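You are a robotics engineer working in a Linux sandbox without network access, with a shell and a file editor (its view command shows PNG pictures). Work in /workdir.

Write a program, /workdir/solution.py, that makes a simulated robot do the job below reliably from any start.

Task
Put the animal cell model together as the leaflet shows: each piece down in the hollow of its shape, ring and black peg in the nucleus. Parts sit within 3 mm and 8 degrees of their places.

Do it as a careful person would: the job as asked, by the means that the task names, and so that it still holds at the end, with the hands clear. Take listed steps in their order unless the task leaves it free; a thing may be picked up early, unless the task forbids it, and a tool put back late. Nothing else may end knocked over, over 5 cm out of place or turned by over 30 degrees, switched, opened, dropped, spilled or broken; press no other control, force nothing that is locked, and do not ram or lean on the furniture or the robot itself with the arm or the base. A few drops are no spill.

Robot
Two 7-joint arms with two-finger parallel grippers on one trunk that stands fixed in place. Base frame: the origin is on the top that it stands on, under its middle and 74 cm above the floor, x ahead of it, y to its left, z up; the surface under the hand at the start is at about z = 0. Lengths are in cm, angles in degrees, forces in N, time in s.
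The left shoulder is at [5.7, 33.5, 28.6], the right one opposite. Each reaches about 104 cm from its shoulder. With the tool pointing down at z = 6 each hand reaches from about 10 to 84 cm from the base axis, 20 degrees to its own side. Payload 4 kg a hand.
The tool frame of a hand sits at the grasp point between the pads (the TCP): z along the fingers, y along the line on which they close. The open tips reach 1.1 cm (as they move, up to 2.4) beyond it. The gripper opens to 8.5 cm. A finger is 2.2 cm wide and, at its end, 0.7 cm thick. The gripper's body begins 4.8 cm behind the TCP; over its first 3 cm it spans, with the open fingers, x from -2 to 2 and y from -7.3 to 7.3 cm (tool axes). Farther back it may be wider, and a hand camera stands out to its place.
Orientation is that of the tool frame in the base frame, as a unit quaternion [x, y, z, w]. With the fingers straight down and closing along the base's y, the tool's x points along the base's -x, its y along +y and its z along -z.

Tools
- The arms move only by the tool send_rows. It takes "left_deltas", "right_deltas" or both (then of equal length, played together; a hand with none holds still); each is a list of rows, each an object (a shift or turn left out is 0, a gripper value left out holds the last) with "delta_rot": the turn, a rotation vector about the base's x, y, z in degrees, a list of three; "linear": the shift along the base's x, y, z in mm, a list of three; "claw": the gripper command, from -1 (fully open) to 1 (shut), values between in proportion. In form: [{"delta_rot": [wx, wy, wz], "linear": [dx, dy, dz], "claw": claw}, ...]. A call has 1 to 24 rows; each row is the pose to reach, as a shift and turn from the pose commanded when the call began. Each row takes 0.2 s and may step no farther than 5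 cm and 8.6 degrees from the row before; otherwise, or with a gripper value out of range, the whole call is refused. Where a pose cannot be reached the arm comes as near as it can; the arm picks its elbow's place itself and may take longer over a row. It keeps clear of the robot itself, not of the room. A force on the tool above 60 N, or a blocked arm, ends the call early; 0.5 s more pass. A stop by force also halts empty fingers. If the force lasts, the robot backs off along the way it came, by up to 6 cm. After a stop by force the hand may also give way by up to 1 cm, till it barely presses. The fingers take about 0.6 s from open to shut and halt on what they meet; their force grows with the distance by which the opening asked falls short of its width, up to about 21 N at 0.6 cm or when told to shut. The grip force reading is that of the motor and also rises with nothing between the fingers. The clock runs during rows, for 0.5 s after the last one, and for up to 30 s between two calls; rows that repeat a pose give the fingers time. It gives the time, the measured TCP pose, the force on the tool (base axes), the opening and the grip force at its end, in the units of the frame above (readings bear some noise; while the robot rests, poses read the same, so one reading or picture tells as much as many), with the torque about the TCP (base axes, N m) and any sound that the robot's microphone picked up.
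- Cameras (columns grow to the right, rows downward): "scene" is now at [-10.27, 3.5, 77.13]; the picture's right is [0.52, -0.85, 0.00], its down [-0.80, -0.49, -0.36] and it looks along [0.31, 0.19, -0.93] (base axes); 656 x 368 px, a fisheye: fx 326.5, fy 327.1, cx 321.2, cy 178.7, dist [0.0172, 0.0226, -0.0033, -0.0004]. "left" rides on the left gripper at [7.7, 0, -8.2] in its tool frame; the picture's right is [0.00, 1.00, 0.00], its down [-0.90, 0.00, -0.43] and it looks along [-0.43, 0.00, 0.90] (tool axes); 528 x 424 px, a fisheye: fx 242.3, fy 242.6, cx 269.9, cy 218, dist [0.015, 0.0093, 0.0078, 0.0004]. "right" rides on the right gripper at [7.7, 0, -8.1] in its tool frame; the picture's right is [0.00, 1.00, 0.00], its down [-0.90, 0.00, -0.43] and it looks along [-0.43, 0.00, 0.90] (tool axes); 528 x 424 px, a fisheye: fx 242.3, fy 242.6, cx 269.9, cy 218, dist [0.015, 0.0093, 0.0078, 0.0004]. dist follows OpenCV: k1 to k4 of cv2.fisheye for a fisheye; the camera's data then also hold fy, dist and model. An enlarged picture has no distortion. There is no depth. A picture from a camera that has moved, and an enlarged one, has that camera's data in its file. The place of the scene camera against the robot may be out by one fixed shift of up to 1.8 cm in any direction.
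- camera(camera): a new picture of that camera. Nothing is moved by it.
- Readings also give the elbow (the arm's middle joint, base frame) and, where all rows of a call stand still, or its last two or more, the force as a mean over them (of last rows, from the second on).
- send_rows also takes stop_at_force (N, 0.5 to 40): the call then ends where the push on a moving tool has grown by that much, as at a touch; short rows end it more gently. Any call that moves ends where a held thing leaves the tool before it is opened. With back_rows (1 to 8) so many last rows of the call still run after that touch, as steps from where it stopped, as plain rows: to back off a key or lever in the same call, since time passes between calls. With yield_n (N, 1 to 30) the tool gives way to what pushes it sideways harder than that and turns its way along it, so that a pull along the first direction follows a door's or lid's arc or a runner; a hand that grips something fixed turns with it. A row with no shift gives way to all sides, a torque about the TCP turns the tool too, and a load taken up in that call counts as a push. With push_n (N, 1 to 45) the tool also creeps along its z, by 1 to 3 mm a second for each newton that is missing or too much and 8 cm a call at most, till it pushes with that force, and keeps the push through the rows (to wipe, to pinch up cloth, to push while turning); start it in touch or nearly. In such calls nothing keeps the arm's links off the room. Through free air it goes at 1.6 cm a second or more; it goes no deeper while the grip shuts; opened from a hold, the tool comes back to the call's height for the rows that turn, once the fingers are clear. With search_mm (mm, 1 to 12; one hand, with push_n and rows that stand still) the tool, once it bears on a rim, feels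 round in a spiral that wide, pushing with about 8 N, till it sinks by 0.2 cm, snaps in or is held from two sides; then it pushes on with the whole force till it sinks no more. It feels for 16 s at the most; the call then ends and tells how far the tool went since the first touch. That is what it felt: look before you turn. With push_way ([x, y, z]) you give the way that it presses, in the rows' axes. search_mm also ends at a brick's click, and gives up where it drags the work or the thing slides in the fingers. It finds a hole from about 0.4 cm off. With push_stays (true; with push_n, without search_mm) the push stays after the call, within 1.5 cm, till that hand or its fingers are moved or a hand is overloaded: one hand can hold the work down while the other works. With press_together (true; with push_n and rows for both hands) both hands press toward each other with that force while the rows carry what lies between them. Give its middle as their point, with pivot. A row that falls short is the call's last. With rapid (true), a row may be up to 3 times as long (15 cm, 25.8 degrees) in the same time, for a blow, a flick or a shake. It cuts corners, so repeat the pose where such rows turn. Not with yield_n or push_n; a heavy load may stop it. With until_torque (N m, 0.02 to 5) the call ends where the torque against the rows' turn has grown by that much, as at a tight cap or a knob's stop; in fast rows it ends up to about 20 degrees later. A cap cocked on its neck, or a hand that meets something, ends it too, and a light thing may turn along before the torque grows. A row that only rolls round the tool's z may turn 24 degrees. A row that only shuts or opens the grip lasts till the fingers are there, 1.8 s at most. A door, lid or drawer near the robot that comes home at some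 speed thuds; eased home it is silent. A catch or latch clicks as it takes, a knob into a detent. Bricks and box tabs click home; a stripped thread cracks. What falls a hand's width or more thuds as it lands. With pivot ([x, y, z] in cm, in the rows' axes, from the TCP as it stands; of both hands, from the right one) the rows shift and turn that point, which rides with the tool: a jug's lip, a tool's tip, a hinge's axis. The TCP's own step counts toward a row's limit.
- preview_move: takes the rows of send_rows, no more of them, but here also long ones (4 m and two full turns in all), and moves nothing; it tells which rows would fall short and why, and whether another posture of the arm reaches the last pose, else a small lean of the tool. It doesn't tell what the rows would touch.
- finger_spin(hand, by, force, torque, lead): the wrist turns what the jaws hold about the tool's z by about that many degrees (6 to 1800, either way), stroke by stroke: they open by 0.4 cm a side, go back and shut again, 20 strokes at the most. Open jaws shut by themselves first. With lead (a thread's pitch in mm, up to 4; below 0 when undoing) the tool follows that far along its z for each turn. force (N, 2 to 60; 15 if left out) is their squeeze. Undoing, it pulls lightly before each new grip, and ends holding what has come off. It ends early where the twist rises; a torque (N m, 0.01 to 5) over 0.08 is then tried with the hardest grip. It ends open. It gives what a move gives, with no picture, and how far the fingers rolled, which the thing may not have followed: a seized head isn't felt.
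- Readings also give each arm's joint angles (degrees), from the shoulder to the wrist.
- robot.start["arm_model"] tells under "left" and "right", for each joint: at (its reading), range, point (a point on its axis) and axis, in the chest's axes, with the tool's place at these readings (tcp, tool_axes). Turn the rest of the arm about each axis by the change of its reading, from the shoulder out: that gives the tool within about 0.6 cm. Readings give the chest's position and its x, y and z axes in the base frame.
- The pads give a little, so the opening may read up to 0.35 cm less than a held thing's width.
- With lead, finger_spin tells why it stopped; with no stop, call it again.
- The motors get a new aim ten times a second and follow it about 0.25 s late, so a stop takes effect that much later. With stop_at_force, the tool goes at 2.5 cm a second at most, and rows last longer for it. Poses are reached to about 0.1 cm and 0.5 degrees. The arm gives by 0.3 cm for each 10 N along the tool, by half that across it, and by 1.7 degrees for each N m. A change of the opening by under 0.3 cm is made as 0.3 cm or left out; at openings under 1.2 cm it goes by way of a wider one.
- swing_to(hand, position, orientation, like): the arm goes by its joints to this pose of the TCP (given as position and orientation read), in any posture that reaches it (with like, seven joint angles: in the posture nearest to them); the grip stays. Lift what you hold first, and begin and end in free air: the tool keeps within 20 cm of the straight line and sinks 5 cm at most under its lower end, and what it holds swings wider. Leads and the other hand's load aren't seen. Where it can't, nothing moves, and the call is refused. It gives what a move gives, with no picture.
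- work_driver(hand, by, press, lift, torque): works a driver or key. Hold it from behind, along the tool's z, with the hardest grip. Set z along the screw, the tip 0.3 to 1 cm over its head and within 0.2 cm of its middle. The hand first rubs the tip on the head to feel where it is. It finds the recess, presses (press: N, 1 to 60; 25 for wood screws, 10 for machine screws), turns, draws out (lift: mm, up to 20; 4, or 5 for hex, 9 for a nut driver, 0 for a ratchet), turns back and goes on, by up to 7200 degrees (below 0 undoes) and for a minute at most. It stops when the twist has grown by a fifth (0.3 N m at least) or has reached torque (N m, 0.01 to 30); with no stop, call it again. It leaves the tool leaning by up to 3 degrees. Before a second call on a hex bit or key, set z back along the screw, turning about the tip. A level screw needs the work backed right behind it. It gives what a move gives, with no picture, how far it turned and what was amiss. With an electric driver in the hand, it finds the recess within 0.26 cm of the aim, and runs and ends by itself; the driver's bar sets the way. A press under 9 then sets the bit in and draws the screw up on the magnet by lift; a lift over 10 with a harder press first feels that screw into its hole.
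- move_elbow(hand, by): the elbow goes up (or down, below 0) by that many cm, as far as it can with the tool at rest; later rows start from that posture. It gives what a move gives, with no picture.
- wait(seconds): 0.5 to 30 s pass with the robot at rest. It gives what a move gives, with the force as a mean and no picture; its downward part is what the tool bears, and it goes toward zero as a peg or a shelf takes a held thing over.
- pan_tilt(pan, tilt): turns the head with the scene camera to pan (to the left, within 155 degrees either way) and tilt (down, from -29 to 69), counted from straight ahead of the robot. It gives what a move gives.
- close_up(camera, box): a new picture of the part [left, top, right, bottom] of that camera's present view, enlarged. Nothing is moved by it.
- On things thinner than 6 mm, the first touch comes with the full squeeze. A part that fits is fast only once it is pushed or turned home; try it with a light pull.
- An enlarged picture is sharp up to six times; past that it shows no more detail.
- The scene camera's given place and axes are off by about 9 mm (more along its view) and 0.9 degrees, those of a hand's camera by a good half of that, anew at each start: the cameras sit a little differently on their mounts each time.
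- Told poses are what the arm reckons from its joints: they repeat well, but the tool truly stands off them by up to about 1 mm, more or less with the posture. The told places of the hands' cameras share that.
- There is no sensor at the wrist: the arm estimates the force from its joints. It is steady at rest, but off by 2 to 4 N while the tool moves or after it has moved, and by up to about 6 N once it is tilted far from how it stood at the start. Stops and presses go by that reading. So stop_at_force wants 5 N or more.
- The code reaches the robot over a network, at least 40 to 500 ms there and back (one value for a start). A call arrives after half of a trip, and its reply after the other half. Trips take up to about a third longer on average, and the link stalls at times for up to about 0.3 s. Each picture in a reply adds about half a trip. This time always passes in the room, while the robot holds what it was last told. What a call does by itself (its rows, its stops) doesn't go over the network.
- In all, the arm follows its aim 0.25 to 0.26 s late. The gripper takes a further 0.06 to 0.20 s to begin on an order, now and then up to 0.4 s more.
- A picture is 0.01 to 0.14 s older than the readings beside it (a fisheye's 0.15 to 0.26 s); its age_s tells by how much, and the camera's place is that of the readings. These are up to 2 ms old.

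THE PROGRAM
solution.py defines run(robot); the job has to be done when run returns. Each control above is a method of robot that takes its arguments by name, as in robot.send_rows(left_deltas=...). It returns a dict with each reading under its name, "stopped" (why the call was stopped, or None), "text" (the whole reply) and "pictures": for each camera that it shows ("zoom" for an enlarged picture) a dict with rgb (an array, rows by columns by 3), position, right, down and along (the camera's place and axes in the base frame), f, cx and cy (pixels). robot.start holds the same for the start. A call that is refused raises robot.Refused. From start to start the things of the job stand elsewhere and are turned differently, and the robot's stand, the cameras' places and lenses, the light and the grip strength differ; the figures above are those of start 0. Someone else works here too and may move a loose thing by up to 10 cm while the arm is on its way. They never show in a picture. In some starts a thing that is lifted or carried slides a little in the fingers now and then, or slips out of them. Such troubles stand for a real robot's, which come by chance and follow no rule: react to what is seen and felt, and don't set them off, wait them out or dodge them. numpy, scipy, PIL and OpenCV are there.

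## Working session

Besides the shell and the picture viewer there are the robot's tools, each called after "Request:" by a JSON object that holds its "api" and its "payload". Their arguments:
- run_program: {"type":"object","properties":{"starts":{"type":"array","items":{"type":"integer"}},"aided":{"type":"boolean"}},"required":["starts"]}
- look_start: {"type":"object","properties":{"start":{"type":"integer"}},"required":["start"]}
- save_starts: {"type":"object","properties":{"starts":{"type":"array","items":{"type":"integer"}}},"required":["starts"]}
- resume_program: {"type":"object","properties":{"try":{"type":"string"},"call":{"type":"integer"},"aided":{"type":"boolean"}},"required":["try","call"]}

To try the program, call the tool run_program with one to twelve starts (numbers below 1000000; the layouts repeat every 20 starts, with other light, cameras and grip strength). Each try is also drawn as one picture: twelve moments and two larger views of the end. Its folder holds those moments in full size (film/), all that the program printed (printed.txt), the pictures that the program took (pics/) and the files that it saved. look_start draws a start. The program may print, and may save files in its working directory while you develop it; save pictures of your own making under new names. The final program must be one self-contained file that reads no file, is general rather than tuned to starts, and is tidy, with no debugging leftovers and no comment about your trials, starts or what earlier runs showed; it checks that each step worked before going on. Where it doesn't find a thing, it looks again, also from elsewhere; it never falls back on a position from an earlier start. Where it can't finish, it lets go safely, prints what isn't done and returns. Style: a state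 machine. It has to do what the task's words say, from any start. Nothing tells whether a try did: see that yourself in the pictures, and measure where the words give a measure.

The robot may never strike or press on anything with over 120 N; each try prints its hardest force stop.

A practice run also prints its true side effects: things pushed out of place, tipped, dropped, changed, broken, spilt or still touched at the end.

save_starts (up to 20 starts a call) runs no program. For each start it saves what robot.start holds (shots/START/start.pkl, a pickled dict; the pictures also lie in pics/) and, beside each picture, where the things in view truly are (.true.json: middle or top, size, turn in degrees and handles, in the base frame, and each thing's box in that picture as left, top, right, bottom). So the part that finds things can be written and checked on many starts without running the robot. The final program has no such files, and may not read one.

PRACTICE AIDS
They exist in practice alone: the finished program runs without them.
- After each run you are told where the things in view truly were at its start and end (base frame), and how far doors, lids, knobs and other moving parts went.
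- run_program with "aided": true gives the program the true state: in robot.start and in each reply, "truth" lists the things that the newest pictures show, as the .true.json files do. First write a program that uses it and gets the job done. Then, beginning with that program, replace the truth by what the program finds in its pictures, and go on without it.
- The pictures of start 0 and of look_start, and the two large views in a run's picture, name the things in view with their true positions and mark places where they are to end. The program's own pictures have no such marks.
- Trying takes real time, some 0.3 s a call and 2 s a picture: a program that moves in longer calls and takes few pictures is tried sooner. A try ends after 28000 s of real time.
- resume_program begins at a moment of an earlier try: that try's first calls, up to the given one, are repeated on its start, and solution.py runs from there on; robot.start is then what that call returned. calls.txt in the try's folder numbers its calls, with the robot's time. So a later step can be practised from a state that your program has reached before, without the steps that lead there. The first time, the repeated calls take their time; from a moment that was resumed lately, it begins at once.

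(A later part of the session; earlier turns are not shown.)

```bash
cd /workdir && cat src/c_view.py; cat rec.py ed.py mk.py; cat trace.py
```

```text
# ---------------------------------------------------------------------------------------------
# Pictures
# ---------------------------------------------------------------------------------------------

def camera_pose(picture):
    axes = np.array([picture["right"], picture["down"], picture["along"]], float).T
    return make_pose(Rotation.from_matrix(axes).as_matrix(), picture["position"])


def ramp(value, low, high):
    """0 at low, 1 at high, linear between."""
    return np.clip((value - low) / (high - low), 0, 1)


def sample(image, pixels, interpolation=cv2.INTER_LINEAR):
    pixels = np.asarray(pixels, np.float32)
    flat = pixels.reshape(-1, 2)
    padded = np.resize(flat, (-(-len(flat) // 256), 256, 2))
    values = cv2.remap(image, padded, None, interpolation, borderMode=cv2.BORDER_REPLICATE)
    return values.reshape(-1, *image.shape[2:])[:len(flat)].reshape(pixels.shape[:-1] + image.shape[2:])


def disc(diameter):
    return cv2.getStructuringElement(cv2.MORPH_ELLIPSE, (int(diameter) | 1,) * 2)


@dataclass
class Camera:
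    """What calibration finds: the correction of a camera's told pose, and the gains that undo its cast."""
    correction: np.ndarray = field(default_factory=lambda: np.eye(4))
    gains: np.ndarray = field(default_factory=lambda: np.ones(3, np.float32))


class View:
    """An enlarged picture from a hand's camera, with the camera's and the hand's pose."""

    def __init__(self, picture, camera, tool, opening):
        self.picture, self.gains = picture, camera.gains
        self.rgb = np.asarray(picture["rgb"])
        self.focal, self.centre = picture["f"], np.array([picture["cx"], picture["cy"]])
        self.size = np.array(self.rgb.shape[1::-1])
        self.told = camera_pose(picture)
        self.pose = self.told @ camera.correction
        self.tool, self.opening = tool, opening
        self.maps, self.patches = {}, {}

    def through(self, camera):
        """The same picture under another calibration."""
        return View(self.picture, camera, self.tool, self.opening)

    @property
    def eye(self):
        return self.pose[:3, 3]

    def project(self, points):
        local = (points - self.eye) @ self.pose[:3, :3]
        return local[..., :2] / np.maximum(local[..., 2:], 0.1) * self.focal + self.centre

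    def rays(self, pixels):
        flat = (np.asarray(pixels, float) - self.centre) / self.focal
        return unit(np.concatenate([flat, np.ones_like(flat[..., :1])], -1) @ self.pose[:3, :3].T)

    def on_level(self, pixels, z):
        rays = self.rays(pixels)
        return self.eye + rays * (z - self.eye[2]) / np.minimum(rays[..., 2:], -0.01)

    def scale(self, point):
        """Pixels per cm at this point."""
        return self.focal / max((point - self.eye) @ self.pose[:3, 2], 1.0)

    def shows(self, points, border=3, margin=0.1):
        """Which points lie in the picture and are not behind the hand."""
        pixels = self.project(points)
        inside = ((pixels > border) & (pixels < self.size - 1 - border)).all(-1)
        to_tool = inverse(self.tool)
        inside[inside] = ~Gripper.hides(apply(to_tool, self.eye), apply(to_tool, points[inside]),
                                        self.opening, margin)
        return inside

    @cached_property
    def smooth(self):
        image = cv2.GaussianBlur(self.rgb.astype(np.float32), (0, 0), 1.0)
        return image * (1 + (self.gains - 1) * ramp(image.min(2, keepdims=True), 255, 225))

    @cached_property
    def logarithm(self):
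        return np.log(self.smooth + 15)

    @cached_property
    def hsv(self):
        return np.moveaxis(cv2.cvtColor(cv2.GaussianBlur(self.smooth, (0, 0), 0.8) + 1, cv2.COLOR_RGB2HSV), -1, 0)

    @cached_property
    def greenness(self):
        """About 0.01 on a board and 0.12 on the table."""
        r, g, b = np.moveaxis(cv2.GaussianBlur(self.smooth, (0, 0), 1.5) + 4, -1, 0)
        return 1 - (0.6 * r + 0.4 * b) / g

    @cached_property
    def middle_scale(self):
        return self.scale(self.on_level(self.size / 2, 2.0))

    def likeness(self, kind):
        """For each pixel, how much its colour is that of this kind of piece, from 0 to 1."""
        if kind not in self.maps:
            hue, saturation, value = self.hsv
            if kind is PEG:
                shade, dull = value / np.median(value), ramp(saturation, 0.4, 0.32)
                violet = ramp(self.greenness, -0.015, -0.035) * ramp(np.abs(hue - 295), 62, 52)
                by_others = self.grown(self.thick(violet * np.maximum(ramp(shade, 0.9, 1.1), 1 - dull), 0.3), 1.2)
                violet *= dull * ramp(shade + 0.45 * by_others, 1.1, 0.95)
                black = dull * ramp(shade, 0.41, 0.35) * ramp(self.greenness, 0.07, 0.05)
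                result = np.maximum(violet, black * self.grown(self.thick(violet, 0.3), 1.5))
            elif kind.tint:
                low, high, outer, inner = kind.tint
                off = np.abs(wrapped(hue - (low + high) / 2)) - (high - low) / 2
                least = outer + (inner - outer) * ramp(off, 0, (low - high) / 3)
                result = ramp(off, 2, -2) * ramp(saturation, 0.8 * least, 1.2 * least)
                if kind is RING:
                    result *= ramp(saturation, 0.34, 0.28)
            else:
                grey = ramp(self.greenness, 0.095, 0.065) * ramp(saturation, 0.2, 0.15)
                grey *= 1 - ramp(self.greenness, -0.03, -0.06) * (hue > 200)
                light = value / np.where(saturation > 0.22, 1.9, 1 - 0.32 * grey)
                small = cv2.resize(light, None, fx=4 / self.middle_scale, fy=4 / self.middle_scale)
                around = cv2.medianBlur(np.clip(small / 1.5, 0, 255).astype(np.uint8), 37) * 1.5
                result = grey * ramp(light / cv2.resize(around + 1, light.shape[::-1]), 1.15, 1.55)
            self.maps[kind] = (result * self.open_area).astype(np.float32)
        return self.maps[kind]

    def cover(self, solid, pose):
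        """The pixels that a piece at this pose covers."""
        area = np.zeros(self.size[::-1], np.uint8)
        for z in np.linspace(-1, 1, 14) * (solid.height / 2 - 0.08):
            cv2.fillPoly(area, [self.project(apply(pose, at_height(solid.outline.points, z))).astype(np.int32)], 1)
        return cv2.morphologyEx(area, cv2.MORPH_CLOSE, disc(0.25 * self.middle_scale))

    def hull_of(self, points):
        """The pixels that a convex thing covers, given by points on it."""
        area = np.zeros(self.size[::-1], np.uint8)
        points = points[(points - self.eye) @ self.pose[:3, 2] > 1]
        if len(points) > 2:
            cv2.fillConvexPoly(area, cv2.convexHull(self.project(points).astype(np.int32)), 1)
        return area

    def grown(self, area, by):
        return cv2.dilate(area, disc(2 * by * self.middle_scale))

    def thick(self, area, least):
        """The parts of an area that are at least so many cm wide."""
        return cv2.morphologyEx((area > 0.5).astype(np.uint8), cv2.MORPH_OPEN, disc(least * self.middle_scale))

    @cached_property
    def open_area(self):
        """The pixels that the hand leaves free."""
        boxes = np.vstack([Gripper.finger_boxes(self.opening), Gripper.PALM_BOXES[:1]])
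        return sum(self.hull_of(apply(self.tool, box_points(low - 0.15, high + 0.15, 2.0))) for low, high in boxes) == 0

    @cached_property
    def cream(self):
        """The pixels that have the colour of the body's top."""
        r, g, b = np.moveaxis(self.smooth + 4, -1, 0)
        tinted = (g > 0.77 * r) & (g < 1.02 * r) & (b > 0.5 * g) & (b < 0.94 * g) & (g > 60)
        window = int(np.clip(3 * self.middle_scale, 9, 201)) | 1
        brightest = cv2.dilate(np.where(tinted, g, 0), np.ones((window, window), np.uint8))
        return tinted & (g > 0.66 * brightest)


@dataclass
class Fit:
    """A thing's pose, how well the pictures bear it out (0 to 1), and by how many edge points."""
    pose: np.ndarray
    quality: float
    count: int


def hidden(view, points, solids, reach=6.0):
    """Which points are behind one of the solids, given as (solid, pose)."""
    rays = points[:, None] + unit(view.eye - points)[:, None] * np.arange(0.15, reach, 0.3)[:, None]
    result = np.zeros(len(points), bool)
    for solid, pose in solids:
        near = np.linalg.norm(points - pose[:3, 3], axis=1) < reach + solid.radius
        if near.any():
            result[near] |= solid.distance(apply(inverse(pose), rays[near])).min(1) < -0.02
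    return result


def image_motion(view, points, normals, about):
    """How far points move along normals in the picture (px) for a step of nudged() about a centre."""
    local = (points - view.eye) @ view.pose[:3, :3]
    gradient = np.c_[normals, -(normals * local[:, :2]).sum(1) / local[:, 2]] * view.focal / local[:, 2:]
    gradient = gradient @ view.pose[:3, :3].T
    return np.c_[gradient, np.cross(points - about, gradient)]


def profiles(image, pixels, normals, reach, width=2):
    """Samples along the normals from -reach to reach px, each a mean along the edge."""
    steps, across = np.arange(-reach, reach + 1), np.arange(-width, width + 1) * 1.5
    tangents = normals[:, ::-1] * (-1, 1)
    places = (pixels[:, None, None] + normals[:, None, None] * steps[:, None, None]
              + tangents[:, None, None] * across[:, None])
    return sample(image, places).mean(2)


def peak_of(values, allowed=True):
    """For each row, the column of its highest allowed value, to a fraction."""
    k = np.clip(np.where(allowed, values, -np.inf).argmax(1), 1, values.shape[1] - 2)
    before, at, after = (values[np.arange(len(k)), k + d] for d in (-1, 0, 1))
    return k + np.clip(0.5 * (after - before) / np.maximum(2 * at - before - after, 1e-9), -0.5, 0.5)


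# ---------------------------------------------------------------------------------------------
# Finding the body, and calibrating a hand's camera on it
# ---------------------------------------------------------------------------------------------

LIP_BLUR = 0.5  # px by which blur draws a hollow's thin lip toward its dark inside
ON_TABLE, UNCALIBRATED = (9, 9, 0.001, 0.001, 0.001, 20), (9, 9, 9, 20, 20, 20)  # leeways of the body's pose


def search_body(view, cell=0.4):
    """The body's rough pose, by matching its top with the cream in the picture."""
    low, count = np.array([-14.0, -50.0]), (220, 260)
    grid = np.dstack(np.meshgrid(*(np.arange(n) for n in count))) * cell + low
    pixels = view.project(np.dstack([grid, np.full(grid.shape[:2], Body.TOP)]))
    evidence = np.where(view.open_area, np.where(view.cream, 1, -1), 0).astype(np.float32)
    evidence = cv2.remap(cv2.blur(evidence, (3, 3)), pixels.astype(np.float32), None, cv2.INTER_LINEAR)
    half = int(17.5 / cell)
    patch = np.dstack(np.meshgrid(*[np.arange(-half, half + 1) * cell] * 2))
    best = (-np.inf, None)
    for yaw in range(0, 360, 3):
        local = patch @ turn(Z_AXIS, yaw)[:2, :2]
        edge = BODY.plate.distance(local)
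        template = np.where(edge < 0, np.where(BODY.from_hollows(local) < Body.LIP, -1.5, 1), -1.0 * (edge < 2))
        scores = cv2.matchTemplate(evidence, template.astype(np.float32), cv2.TM_CCORR)
        _, score, _, corner = cv2.minMaxLoc(scores)
        if score > best[0]:
            best = (score, flat_pose(*((np.array(corner) + half) * cell + low), 0, yaw))
    return best[1]


def body_edges(view, pose, reach, solids=()):
    """Where the cream top ends, near the edges expected at this pose.

    Returns the model's points, the normals in the picture, the pixels found, and how many were sought.
    """
    points = apply(pose, BODY.edge_points)
    outward = BODY.edge_outward @ pose[:3, :3].T
    index = np.flatnonzero(view.shows(points - 0.2 * outward, 6, 0.25) & view.shows(points, 6, 0.25))
    for solid, place in solids:  # the lips of filled hollows lie in shadow
        index = index[solid.distance(apply(inverse(place), points[index] - (0, 0, 0.5))) > 0.45]
    index = index[~hidden(view, points[index] - 0.2 * outward[index], solids)]
    index = index[~hidden(view, points[index] + 0.05 * outward[index], solids)]
    if not len(index):
        return np.zeros((0, 3)), np.zeros((0, 2)), np.zeros((0, 2)), 0
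    points, outward = points[index], outward[index]
    pixels = view.project(points)
    along = unit(view.project(points + 0.01 * np.cross(Z_AXIS, outward)) - pixels)
    normals = along[:, ::-1] * (1, -1)
    normals *= np.sign((normals * (view.project(points + 0.01 * outward) - pixels)).sum(1))[:, None]
    scale = view.scale(points.mean(0))
    lead = max(4, int(0.1 * scale))
    span = int(reach * scale) + 2 + lead
    green = profiles(view.smooth[..., 1], pixels, normals, span, 1)
    cream = profiles(view.cream.astype(np.float32), pixels, normals, span, 1)
    ratio = green[:, lead:] / (green[:, :-lead] + 1)
    crossing = (ratio[:, 1:] < 0.82) & (ratio[:, :-1] >= 0.82) & (cream[:, 1:-lead] > 0.6)
    k = np.where(crossing, np.abs(np.arange(crossing.shape[1]) + lead - span), np.inf).argmin(1)
    found = crossing[np.arange(len(k)), k]
    columns = np.arange(green.shape[1]) - (k + lead)[:, None]
    offset = peak_of(-np.gradient(green, axis=1), (columns >= 0) & (columns <= 3)) - span
    offset -= LIP_BLUR * BODY.on_lip[index]
    return BODY.edge_points[index][found], normals[found], (pixels + normals * offset[:, None])[found], len(index)


def stiffness_of(leeway):
    return (0.1 / np.r_[leeway[:3], np.radians(leeway[3:])]) ** 2


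def robust_step(motion, offsets, spread, stiffness, pull, weights=1.0):
    """The step that best explains the offsets, with outliers beyond the spread weighed down."""
    step = np.zeros(motion.shape[1])
    for _ in range(6):
        weight = weights / (1 + ((offsets - motion @ step) / spread) ** 2) ** 2
        step = np.linalg.solve((motion.T * weight) @ motion + np.diag(stiffness),
                               (motion.T * weight) @ offsets + stiffness * pull)
        spread = spread * 0.9
    return step


def refine_body(views, pose, solids, reaches, leeway=ON_TABLE):
    """Fits the body to its edges. leeway: how far it may be from this pose, in cm and degrees."""
    expected, stiffness = pose, stiffness_of(leeway)
    for reach in reaches:
        motion, offsets, sought = [], [], 0
        for view in views:
            model, normals, pixels, count = body_edges(view, pose, reach, solids)
            points = apply(pose, model)
            scale = view.scale(points.mean(0)) if len(points) else 1.0
            motion.append(image_motion(view, points, normals, pose[:3, 3]) / scale)
            offsets.append(((pixels - view.project(points)) * normals).sum(1) / scale)
            sought += count
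        motion, offsets = np.vstack(motion), np.concatenate(offsets)
        step = robust_step(motion, offsets, reach, stiffness, difference(expected, pose))
        pose = nudged(pose, step)
    fitting = int((np.abs(offsets - motion @ step) < 0.06).sum())
    return Fit(pose, fitting / max(sought, 1), fitting)


TABLE_COLOUR = np.array([0.905, 1, 0.875], np.float32)


def colour_gains(views, body):
    """The gains that give the table round the body its proper colour."""
    points = apply(body, at_height(BODY.plate.middles + 2 * BODY.plate.normals, 0))
    points = [points[view.shows(points) & ~hidden(view, points, [(BODY, body)])] for view in views]
    colours = np.vstack([sample(view.smooth, view.project(seen)) for view, seen in zip(views, points) if len(seen)]) + 1
    colours = colours / colours[:, 1:2]
    table = colours[colours[:, 0] + colours[:, 2] < 1.9]
    return TABLE_COLOUR / np.median(table, 0) if len(table) > 20 else np.ones(3, np.float32)


def calibrate(sightings):
    """A camera's calibration, the body's pose, and the error left (cm).

    A sighting is a view and the body's pose in all six freedoms as that view alone shows it.
    """
    found = [body_edges(view, pose, 0.1)[:3] for view, pose in sightings]
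    first = sightings[0][1]

    def unpack(x):
        return nudged(np.eye(4), x[:6]), flat_pose(*x[6:])

    def errors(x):
        correction, body = unpack(x)
        parts = [x[:3] * 0.3, x[3:6] * 15, [x[8] * 5]]
        for (view, _), (model, normals, pixels) in zip(sightings, found):
            local = apply(inverse(view.told @ correction) @ body, model)
            miss = local[:, :2] / local[:, 2:] * view.focal + view.centre - pixels
            parts.append(0.06 * np.arcsinh((miss * normals).sum(1) * local[:, 2] / view.focal / 0.06))
        return np.concatenate(parts)

    fit = least_squares(errors, np.r_[np.zeros(6), first[:2, 3], 0, yaw_of(first)], x_scale="jac")
    correction, body = unpack(fit.x)
    gains = colour_gains([view for view, _ in sightings], body)
    return Camera(correction, gains), body, float(np.median(np.abs(fit.fun)))


def search_leaflet(views):
    """The leaflet's pose from the lower edges of its paper, and how much of them the views bear out."""
    across, up = np.arange(-20.0, 21, 2), np.arange(1.0, 16, 1.5)

    def border(inset):
        side = np.full(len(up), Leaflet.WIDTH / 2 - inset)
        return Leaflet.on_face(np.r_[across, side, -side], np.r_[np.full(len(across), inset + 0.35), up, up])

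    papers = []
    for view in views:
        _, saturation, value = view.hsv
        table = np.median(value[view.greenness >= np.percentile(view.greenness, 85)])
        paper = ramp(view.greenness, 0.08, 0.04) * ramp(saturation, 0.32, 0.22) * ramp(value / table, 0.78, 0.95)
        papers.append(np.pad(np.where(view.open_area, paper, np.nan), 1, constant_values=np.nan).astype(np.float32))
    best = np.array([50.0, 5.0, 0.0])
    for spans, steps, inset in (((14, 22, 12), (0.8, 0.8, 3), 0.7), ((1, 1, 3), (0.2, 0.2, 0.5), 0.2)):
        grid = np.stack(np.meshgrid(*(np.arange(-a, a + 0.01, b) for a, b in zip(spans, steps))), -1).reshape(-1, 3) + best
        turns = Rotation.from_rotvec(np.radians(grid[:, 2:]) * Z_AXIS).as_matrix().transpose(0, 2, 1)
        inner, outer = (border(d) @ turns + at_height(grid[:, :2], 0)[:, None] for d in (inset, -inset))
        steps = np.array([sample(paper, view.project(inner) + 1) - sample(paper, view.project(outer) + 1)
                          for view, paper in zip(views, papers)])
        k = np.nansum(steps, (0, 2)).argmax()
        best, share = grid[k], np.nan_to_num(steps[:, k]).max(0).mean()
    return flat_pose(*best[:2], 0, best[2]), float(share)
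from data import *
import glob
def rec(run):
    R=pickle.load(open(sorted(glob.glob(f'runs/*{run}/rec.pkl'))[-1],'rb'));return R
def view(r):
    return View(dict(r['picture'],rgb=cv2.imdecode(r['png'],1)),Camera(*r['camera']),r['tool'],r['opening'])
KN={k.name:k for k in LEAFLET_ORDER}
def scene(r):
    sc=Scene([(6,33,28.6),(6,-33,28.6)]);sc.body,sc.leaflet=r['body'],r['leaflet'];sc.seated={Slot(KN[n],i):p for (n,i),p in r['seated'].items()};return sc
def show(items,cols=4,size=380,fn='v/a.png',like=False):
    ims=[];lab=[]
    for run,ns in items:
        R=rec(run)
        for n in ns:
            v=view(R[n]);ims.append(v.rgb);lab.append(f"{run[-4:]} {n} {R[n]['state']}")
            if like:ims.append((v.likeness(KN[R[n]['kind']])*255).astype(np.uint8));lab.append('')
    mont(ims,cols,fn,(size,size),lab)
def sub(fn,a,b,n=1):
    fn='/workdir/src/'+fn;s=open(fn).read();assert a in s,(fn,a);open(fn,'w').write(s.replace(a,b,n))
def between(fn,a,b,new):
    fn='/workdir/src/'+fn;s=open(fn).read();i=s.index(a);j=s.index(b,i) if b else len(s);open(fn,'w').write(s[:i]+new+s[j:])
import dev,sys
open('/workdir/solution.py','w').write(dev.source('' if 'final' in sys.argv else open('/workdir/trace.py').read()))


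# ======== development tracing ========
import pickle,time,traceback,builtins
_log=open('log.txt','w');_REC=[];_J=[None];_notes=[]
def print(*a):builtins.print(*a,file=_log,flush=True)
_KN={'model nucleus':NUCLEUS,'chromatin ring':RING,'model nucleolus':PEG,'rough reticulum':ROUGH,'smooth reticulum':SMOOTH,'golgi body':GOLGI,'model centrosome':CENTROSOME,'model mitochondrion':MITOCHONDRION,'model lysosome':LYSOSOME,'model vacuole':VACUOLE,'model peroxisome':PEROXISOME}
def _r(a,n=2):return np.round(np.array(a,float),n).tolist()
def _truth(link):
    t=link.readings.get('truth') or []
    if isinstance(t,dict): t=[x for v in t.values() for x in (v if isinstance(v,list) else [])]
    return t
def _wrap(obj,name,after):
    f=getattr(obj,name) if not isinstance(obj,dict) else obj[name]
    def g(*a,**k):
        r=f(*a,**k);after(r,*a,**k);return r
    if isinstance(obj,dict):obj[name]=g
    else:setattr(obj,name,g)
def _call(r,link,name,**k):
    if r and r.get('stopped'):print('    !',name,r['stopped'][:110])
    if r and name=='preview_move' and 'short' in r['text']:print('    ! preview',r['text'][:200])
    if r and name=='send_rows' and 'search_mm' in k:print('    ! search',r['text'][-300:].replace('\n',' '))
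    if r and 'sound' in r['text']:print('    ! sound',[l for l in r['text'].split('\n') if 'sound' in l])
_wrap(Link,'call',_call)
def _pic(v,arm,point,half):
    if v is None:return
    j=_J[0];v.number=len(_REC);sc=j.scene
    _REC.append(dict(picture={k:x for k,x in v.picture.items() if k!='rgb'},joints=arm.joints,png=cv2.imencode('.png',v.rgb)[1],tool=v.tool,opening=v.opening,side=arm.side,camera=(arm.camera.correction,arm.camera.gains),state=j.state,kind=j.kind and j.kind.name,point=point,body=sc.body,leaflet=sc.leaflet,seated={(s.kind.name,s.index):p for s,p in sc.seated.items()},in_hand=j.in_hand,truth=_truth(arm.link),clock=arm.link.readings['clock']))
_wrap(Arm,'picture',_pic)
_wrap(Arm,'look',lambda v,arm,sc,p,*a,**k:v or print('    ! no view',arm.side,_r(p,0)))
_wrap(Arm,'go',lambda r,arm,*a,**k:r or print('    ! go failed',arm.side,_r(arm.tool[:3,3],1),_r(a[1][:3,3],1),arm.reading('joint angles')))
_wrap(Arm,'go_home',lambda r,arm,*a,**k:r or print('    ! home failed',arm.side))
_wrap(globals(),'fit_piece',lambda f,b,*a:print('    fit',[x.view.number for x in b],f'q{f.quality:.2f}',_r(f.pose[:3,3]),f'lean {lean_of(f.pose):.0f}'))
_wrap(globals(),'calibrate',lambda r,s:print('    cal',len(s),_r(difference(r[0].correction,np.eye(4))*([1]*3+[57.3]*3)),_r(r[1][:3,3]),f'{yaw_of(r[1]):.1f} e{r[2]:.3f}',_r(r[0].gains)))
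_wrap(globals(),'search_leaflet',lambda r,v:print('    leaflet',_r(r[0][:2,3],1),f'{r[1]:.2f}'))
_wrap(globals(),'refine_body',lambda r,v,p,*a,**k:print('    body',[getattr(x,'number','') for x in v],_r(r.pose[:3,3]-p[:3,3]),f'{wrapped(yaw_of(r.pose)-yaw_of(p)):.1f} s{r.quality:.2f} n{r.count}'))
def _rp(f,views,kind,pose,*a,**k):
    if 'leeway' in k and k['leeway'][0]!=3 and 'axes' not in k:
        d=difference(f.pose,pose);ax=k.get('axes',np.eye(3));print('    refit',[v.number for v in views],kind.name[:6],f'q{f.quality:.2f} n{f.count}',_r(d[:3]@ax),_r(np.degrees(d[3:]@ax),1))
_wrap(globals(),'refine_piece',_rp)
def _rh(f,v,kind,pose,sol):
    d=difference(f.pose,pose);ax=v.tool[:3,:3];print('    held',v.number,kind.name[:6],f'q{f.quality:.2f} n{f.count}',_r(d[:3]@ax),_r(np.degrees(d[3:]@ax),1))
_wrap(globals(),'refine_held',_rh)
def _feel(r,arm,goal,*a,**k):print('    feel',r,_r(arm.tool[:3,3]-goal[:3,3]),'F',arm.reading('force'),'w',arm.opening)
_wrap(Arm,'feel',_feel)
_wrap(Arm,'grip',lambda r,arm,o:print('    grip',round(o,2),'->',arm.opening,arm.reading('grip_force')))
def _state(name):
    f=getattr(Job,name)
    def g(j):
        _J[0]=j;j.state=name;t=time.process_time()
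        try:r=f(j)
        except Exception:
            print(traceback.format_exc());_notes.append('EXC');raise
        m=j.move
        more=''
        if name=='plan' and r is State.GRASP:
            tl=lambda T:round(np.degrees(np.arcsin(T[2,0])))
            more=f"{'slot' if m.goal.slot else 'SPOT'} {_r(m.goal.pose[:2,3],0)} tilt {tl(m.pose@m.hold.tool)}/{tl(m.goal.pose@m.hold.tool)} w{m.hold.width:.2f} +{m.opening-m.hold.width:.1f}/{m.release-m.hold.width:.1f} c{m.cost:.1f}"
        if name=='choose' and r is State.INSPECT:more=str(_r(j.point,0))
        print(f"{j.arm.link.readings['clock']:.0f} {j.arm.side[0]} {j.kind.name[:6] if j.kind else ''} {name}->{r.name} cpu{time.process_time()-t:.1f}",more)
        usual={'start':'FIND_BODY','find_body':'CALIBRATE','calibrate':'SURVEY','survey':'CHOOSE CALIBRATE','choose':'INSPECT REVIEW','inspect':'PLAN','plan':'GRASP','grasp':'CARRY','carry':'ALIGN','align':'INSERT','insert':'CHECK','check':'CHOOSE','review':'PARK','park':'DONE'}
        if r.name not in usual.get(name,''):_notes.append(f"{j.kind.name[:4] if j.kind else ''}:{name[:5]}>{r.name[:5]}")
        if j.arm.link.readings['clock']>LIMIT:raise KeyboardInterrupt
        return r
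    setattr(Job,name,g)
for _s in State:
    if _s is not State.DONE:_state(_s.name.lower())
LIMIT=2000
def run(robot):
    t0=time.time();j=Job(robot)
    try:j.run()
    except BaseException:
        print(traceback.format_exc());builtins.print(traceback.format_exc()[-400:])
    pickle.dump(_REC,open('rec.pkl','wb'))
    builtins.print(len(j.scene.seated),'seated; clock',round(j.arm.link.readings['clock']),'real',round(time.time()-t0),' '.join(_notes)[:500])
```

```bash
cd /workdir && ls runs | tail -14; cat lg.py; grep -n "home failed" -B22 -A4 runs/011*117/log.txt | cut -c1-210 | head -90
```

```text
010_start8
010_start9
011_start102
011_start103
011_start104
011_start107
011_start110
011_start112
011_start114
011_start115
011_start117
011_start119
011_start18
011_start9
import sys,re,glob
# usage: lg.py run pattern [maxblocks] [from clock] [to clock]  prints state blocks whose header matches; previews are condensed
blocks=[];cur=[];pv={}
for l in open(sorted(glob.glob(f'/workdir/runs/*{sys.argv[1]}/log.txt'))[-1]):
    l=l.rstrip()
    if l.startswith('    ! preview'):
        m=re.search(r'\(row \d+: ([^;(]*)',l);k=m.group(1)[:40] if m else l[14:60];pv[k]=pv.get(k,0)+1;continue
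    if l.startswith('    body') and float(re.search(r' s([\d.]+)',l).group(1))>.7 and '-b' not in sys.argv:continue
    if 'changed by as much' in l:continue
    head=re.match(r'\d+ [lr] ',l)
    if head and pv:cur.append('    ! previews '+str(pv));pv={}
    cur.append(re.sub(r' cpu0\.\d','',l)[:190])
    if head:blocks.append(cur);cur=[]
if cur:blocks.append(cur)
a=[int(x) for x in sys.argv[3:] if x!='-b']+[999,0,1e9][len([x for x in sys.argv[3:] if x!='-b']):]
n=0
for b in blocks:
    m=re.match(r'\d+',b[-1]);t=int(m.group()) if m else 1e8
    if re.search(sys.argv[2],b[-1]) and a[1]<=t<=a[2]:
        print('\n'.join(b));n+=1
        if n>=a[0]:break
117-    fit [50, 51] q0.89 [19.18, 33.04, 1.51] lean 7
118-245 r rough  inspect->PLAN cpu1.0 
119-245 r rough  plan->GRASP cpu0.4 SPOT [16.0, 16.0] tilt 21/20 w2.45 +1.7/1.2 c14.1
120-    refit [52] rough  q0.89 n190 [0.03, -0.03, 0.0] [0.0, 0.0, -0.0]
121-    feel True [-0.02, -0.08, -0.01] F [-0.5, -0.4, -0.7] w 4.19
122-    grip 0 -> 2.39 36.0
123-    ! send_rows stopped in row 6 (right hand): the held thing left the tool; the commanded pose is now the measured one
124-256 r rough  grasp->DROPPED cpu0.1 
125-The rough reticulum slipped from the fingers.
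126-    grip 2.99 -> 3.01 0.0
127-    ! no view right [18.0, 33.0, 2.0]
128-259 r rough  dropped->CHOOSE cpu0.4 
129-259 r rough  choose->SEEK cpu0.0 
130-    ! no view right [20.0, 11.0, 2.0]
131-    ! no view right [48.0, 11.0, 2.0]
132-259 r rough  seek->CHOOSE cpu0.8 
133-259 r rough  choose->SEEK cpu0.0 
134-    ! no view right [33.0, 11.0, 1.0]
135-    ! no view right [33.0, -10.0, 1.0]
136-    ! no view right [33.0, -30.0, 1.0]
137-    ! no view right [33.0, -45.0, 1.0]
138-swing_to was refused: it found no way there; nothing moved
139:    ! home failed right
140-swing_to was refused: it found no way there; nothing moved
141-285 r rough  seek->CHOOSE cpu4.1 
142-285 r rough  choose->INSPECT cpu0.0 [14.0, 30.0, 2.0]
143-    ! no view right [14.0, 30.0, 2.0]
```

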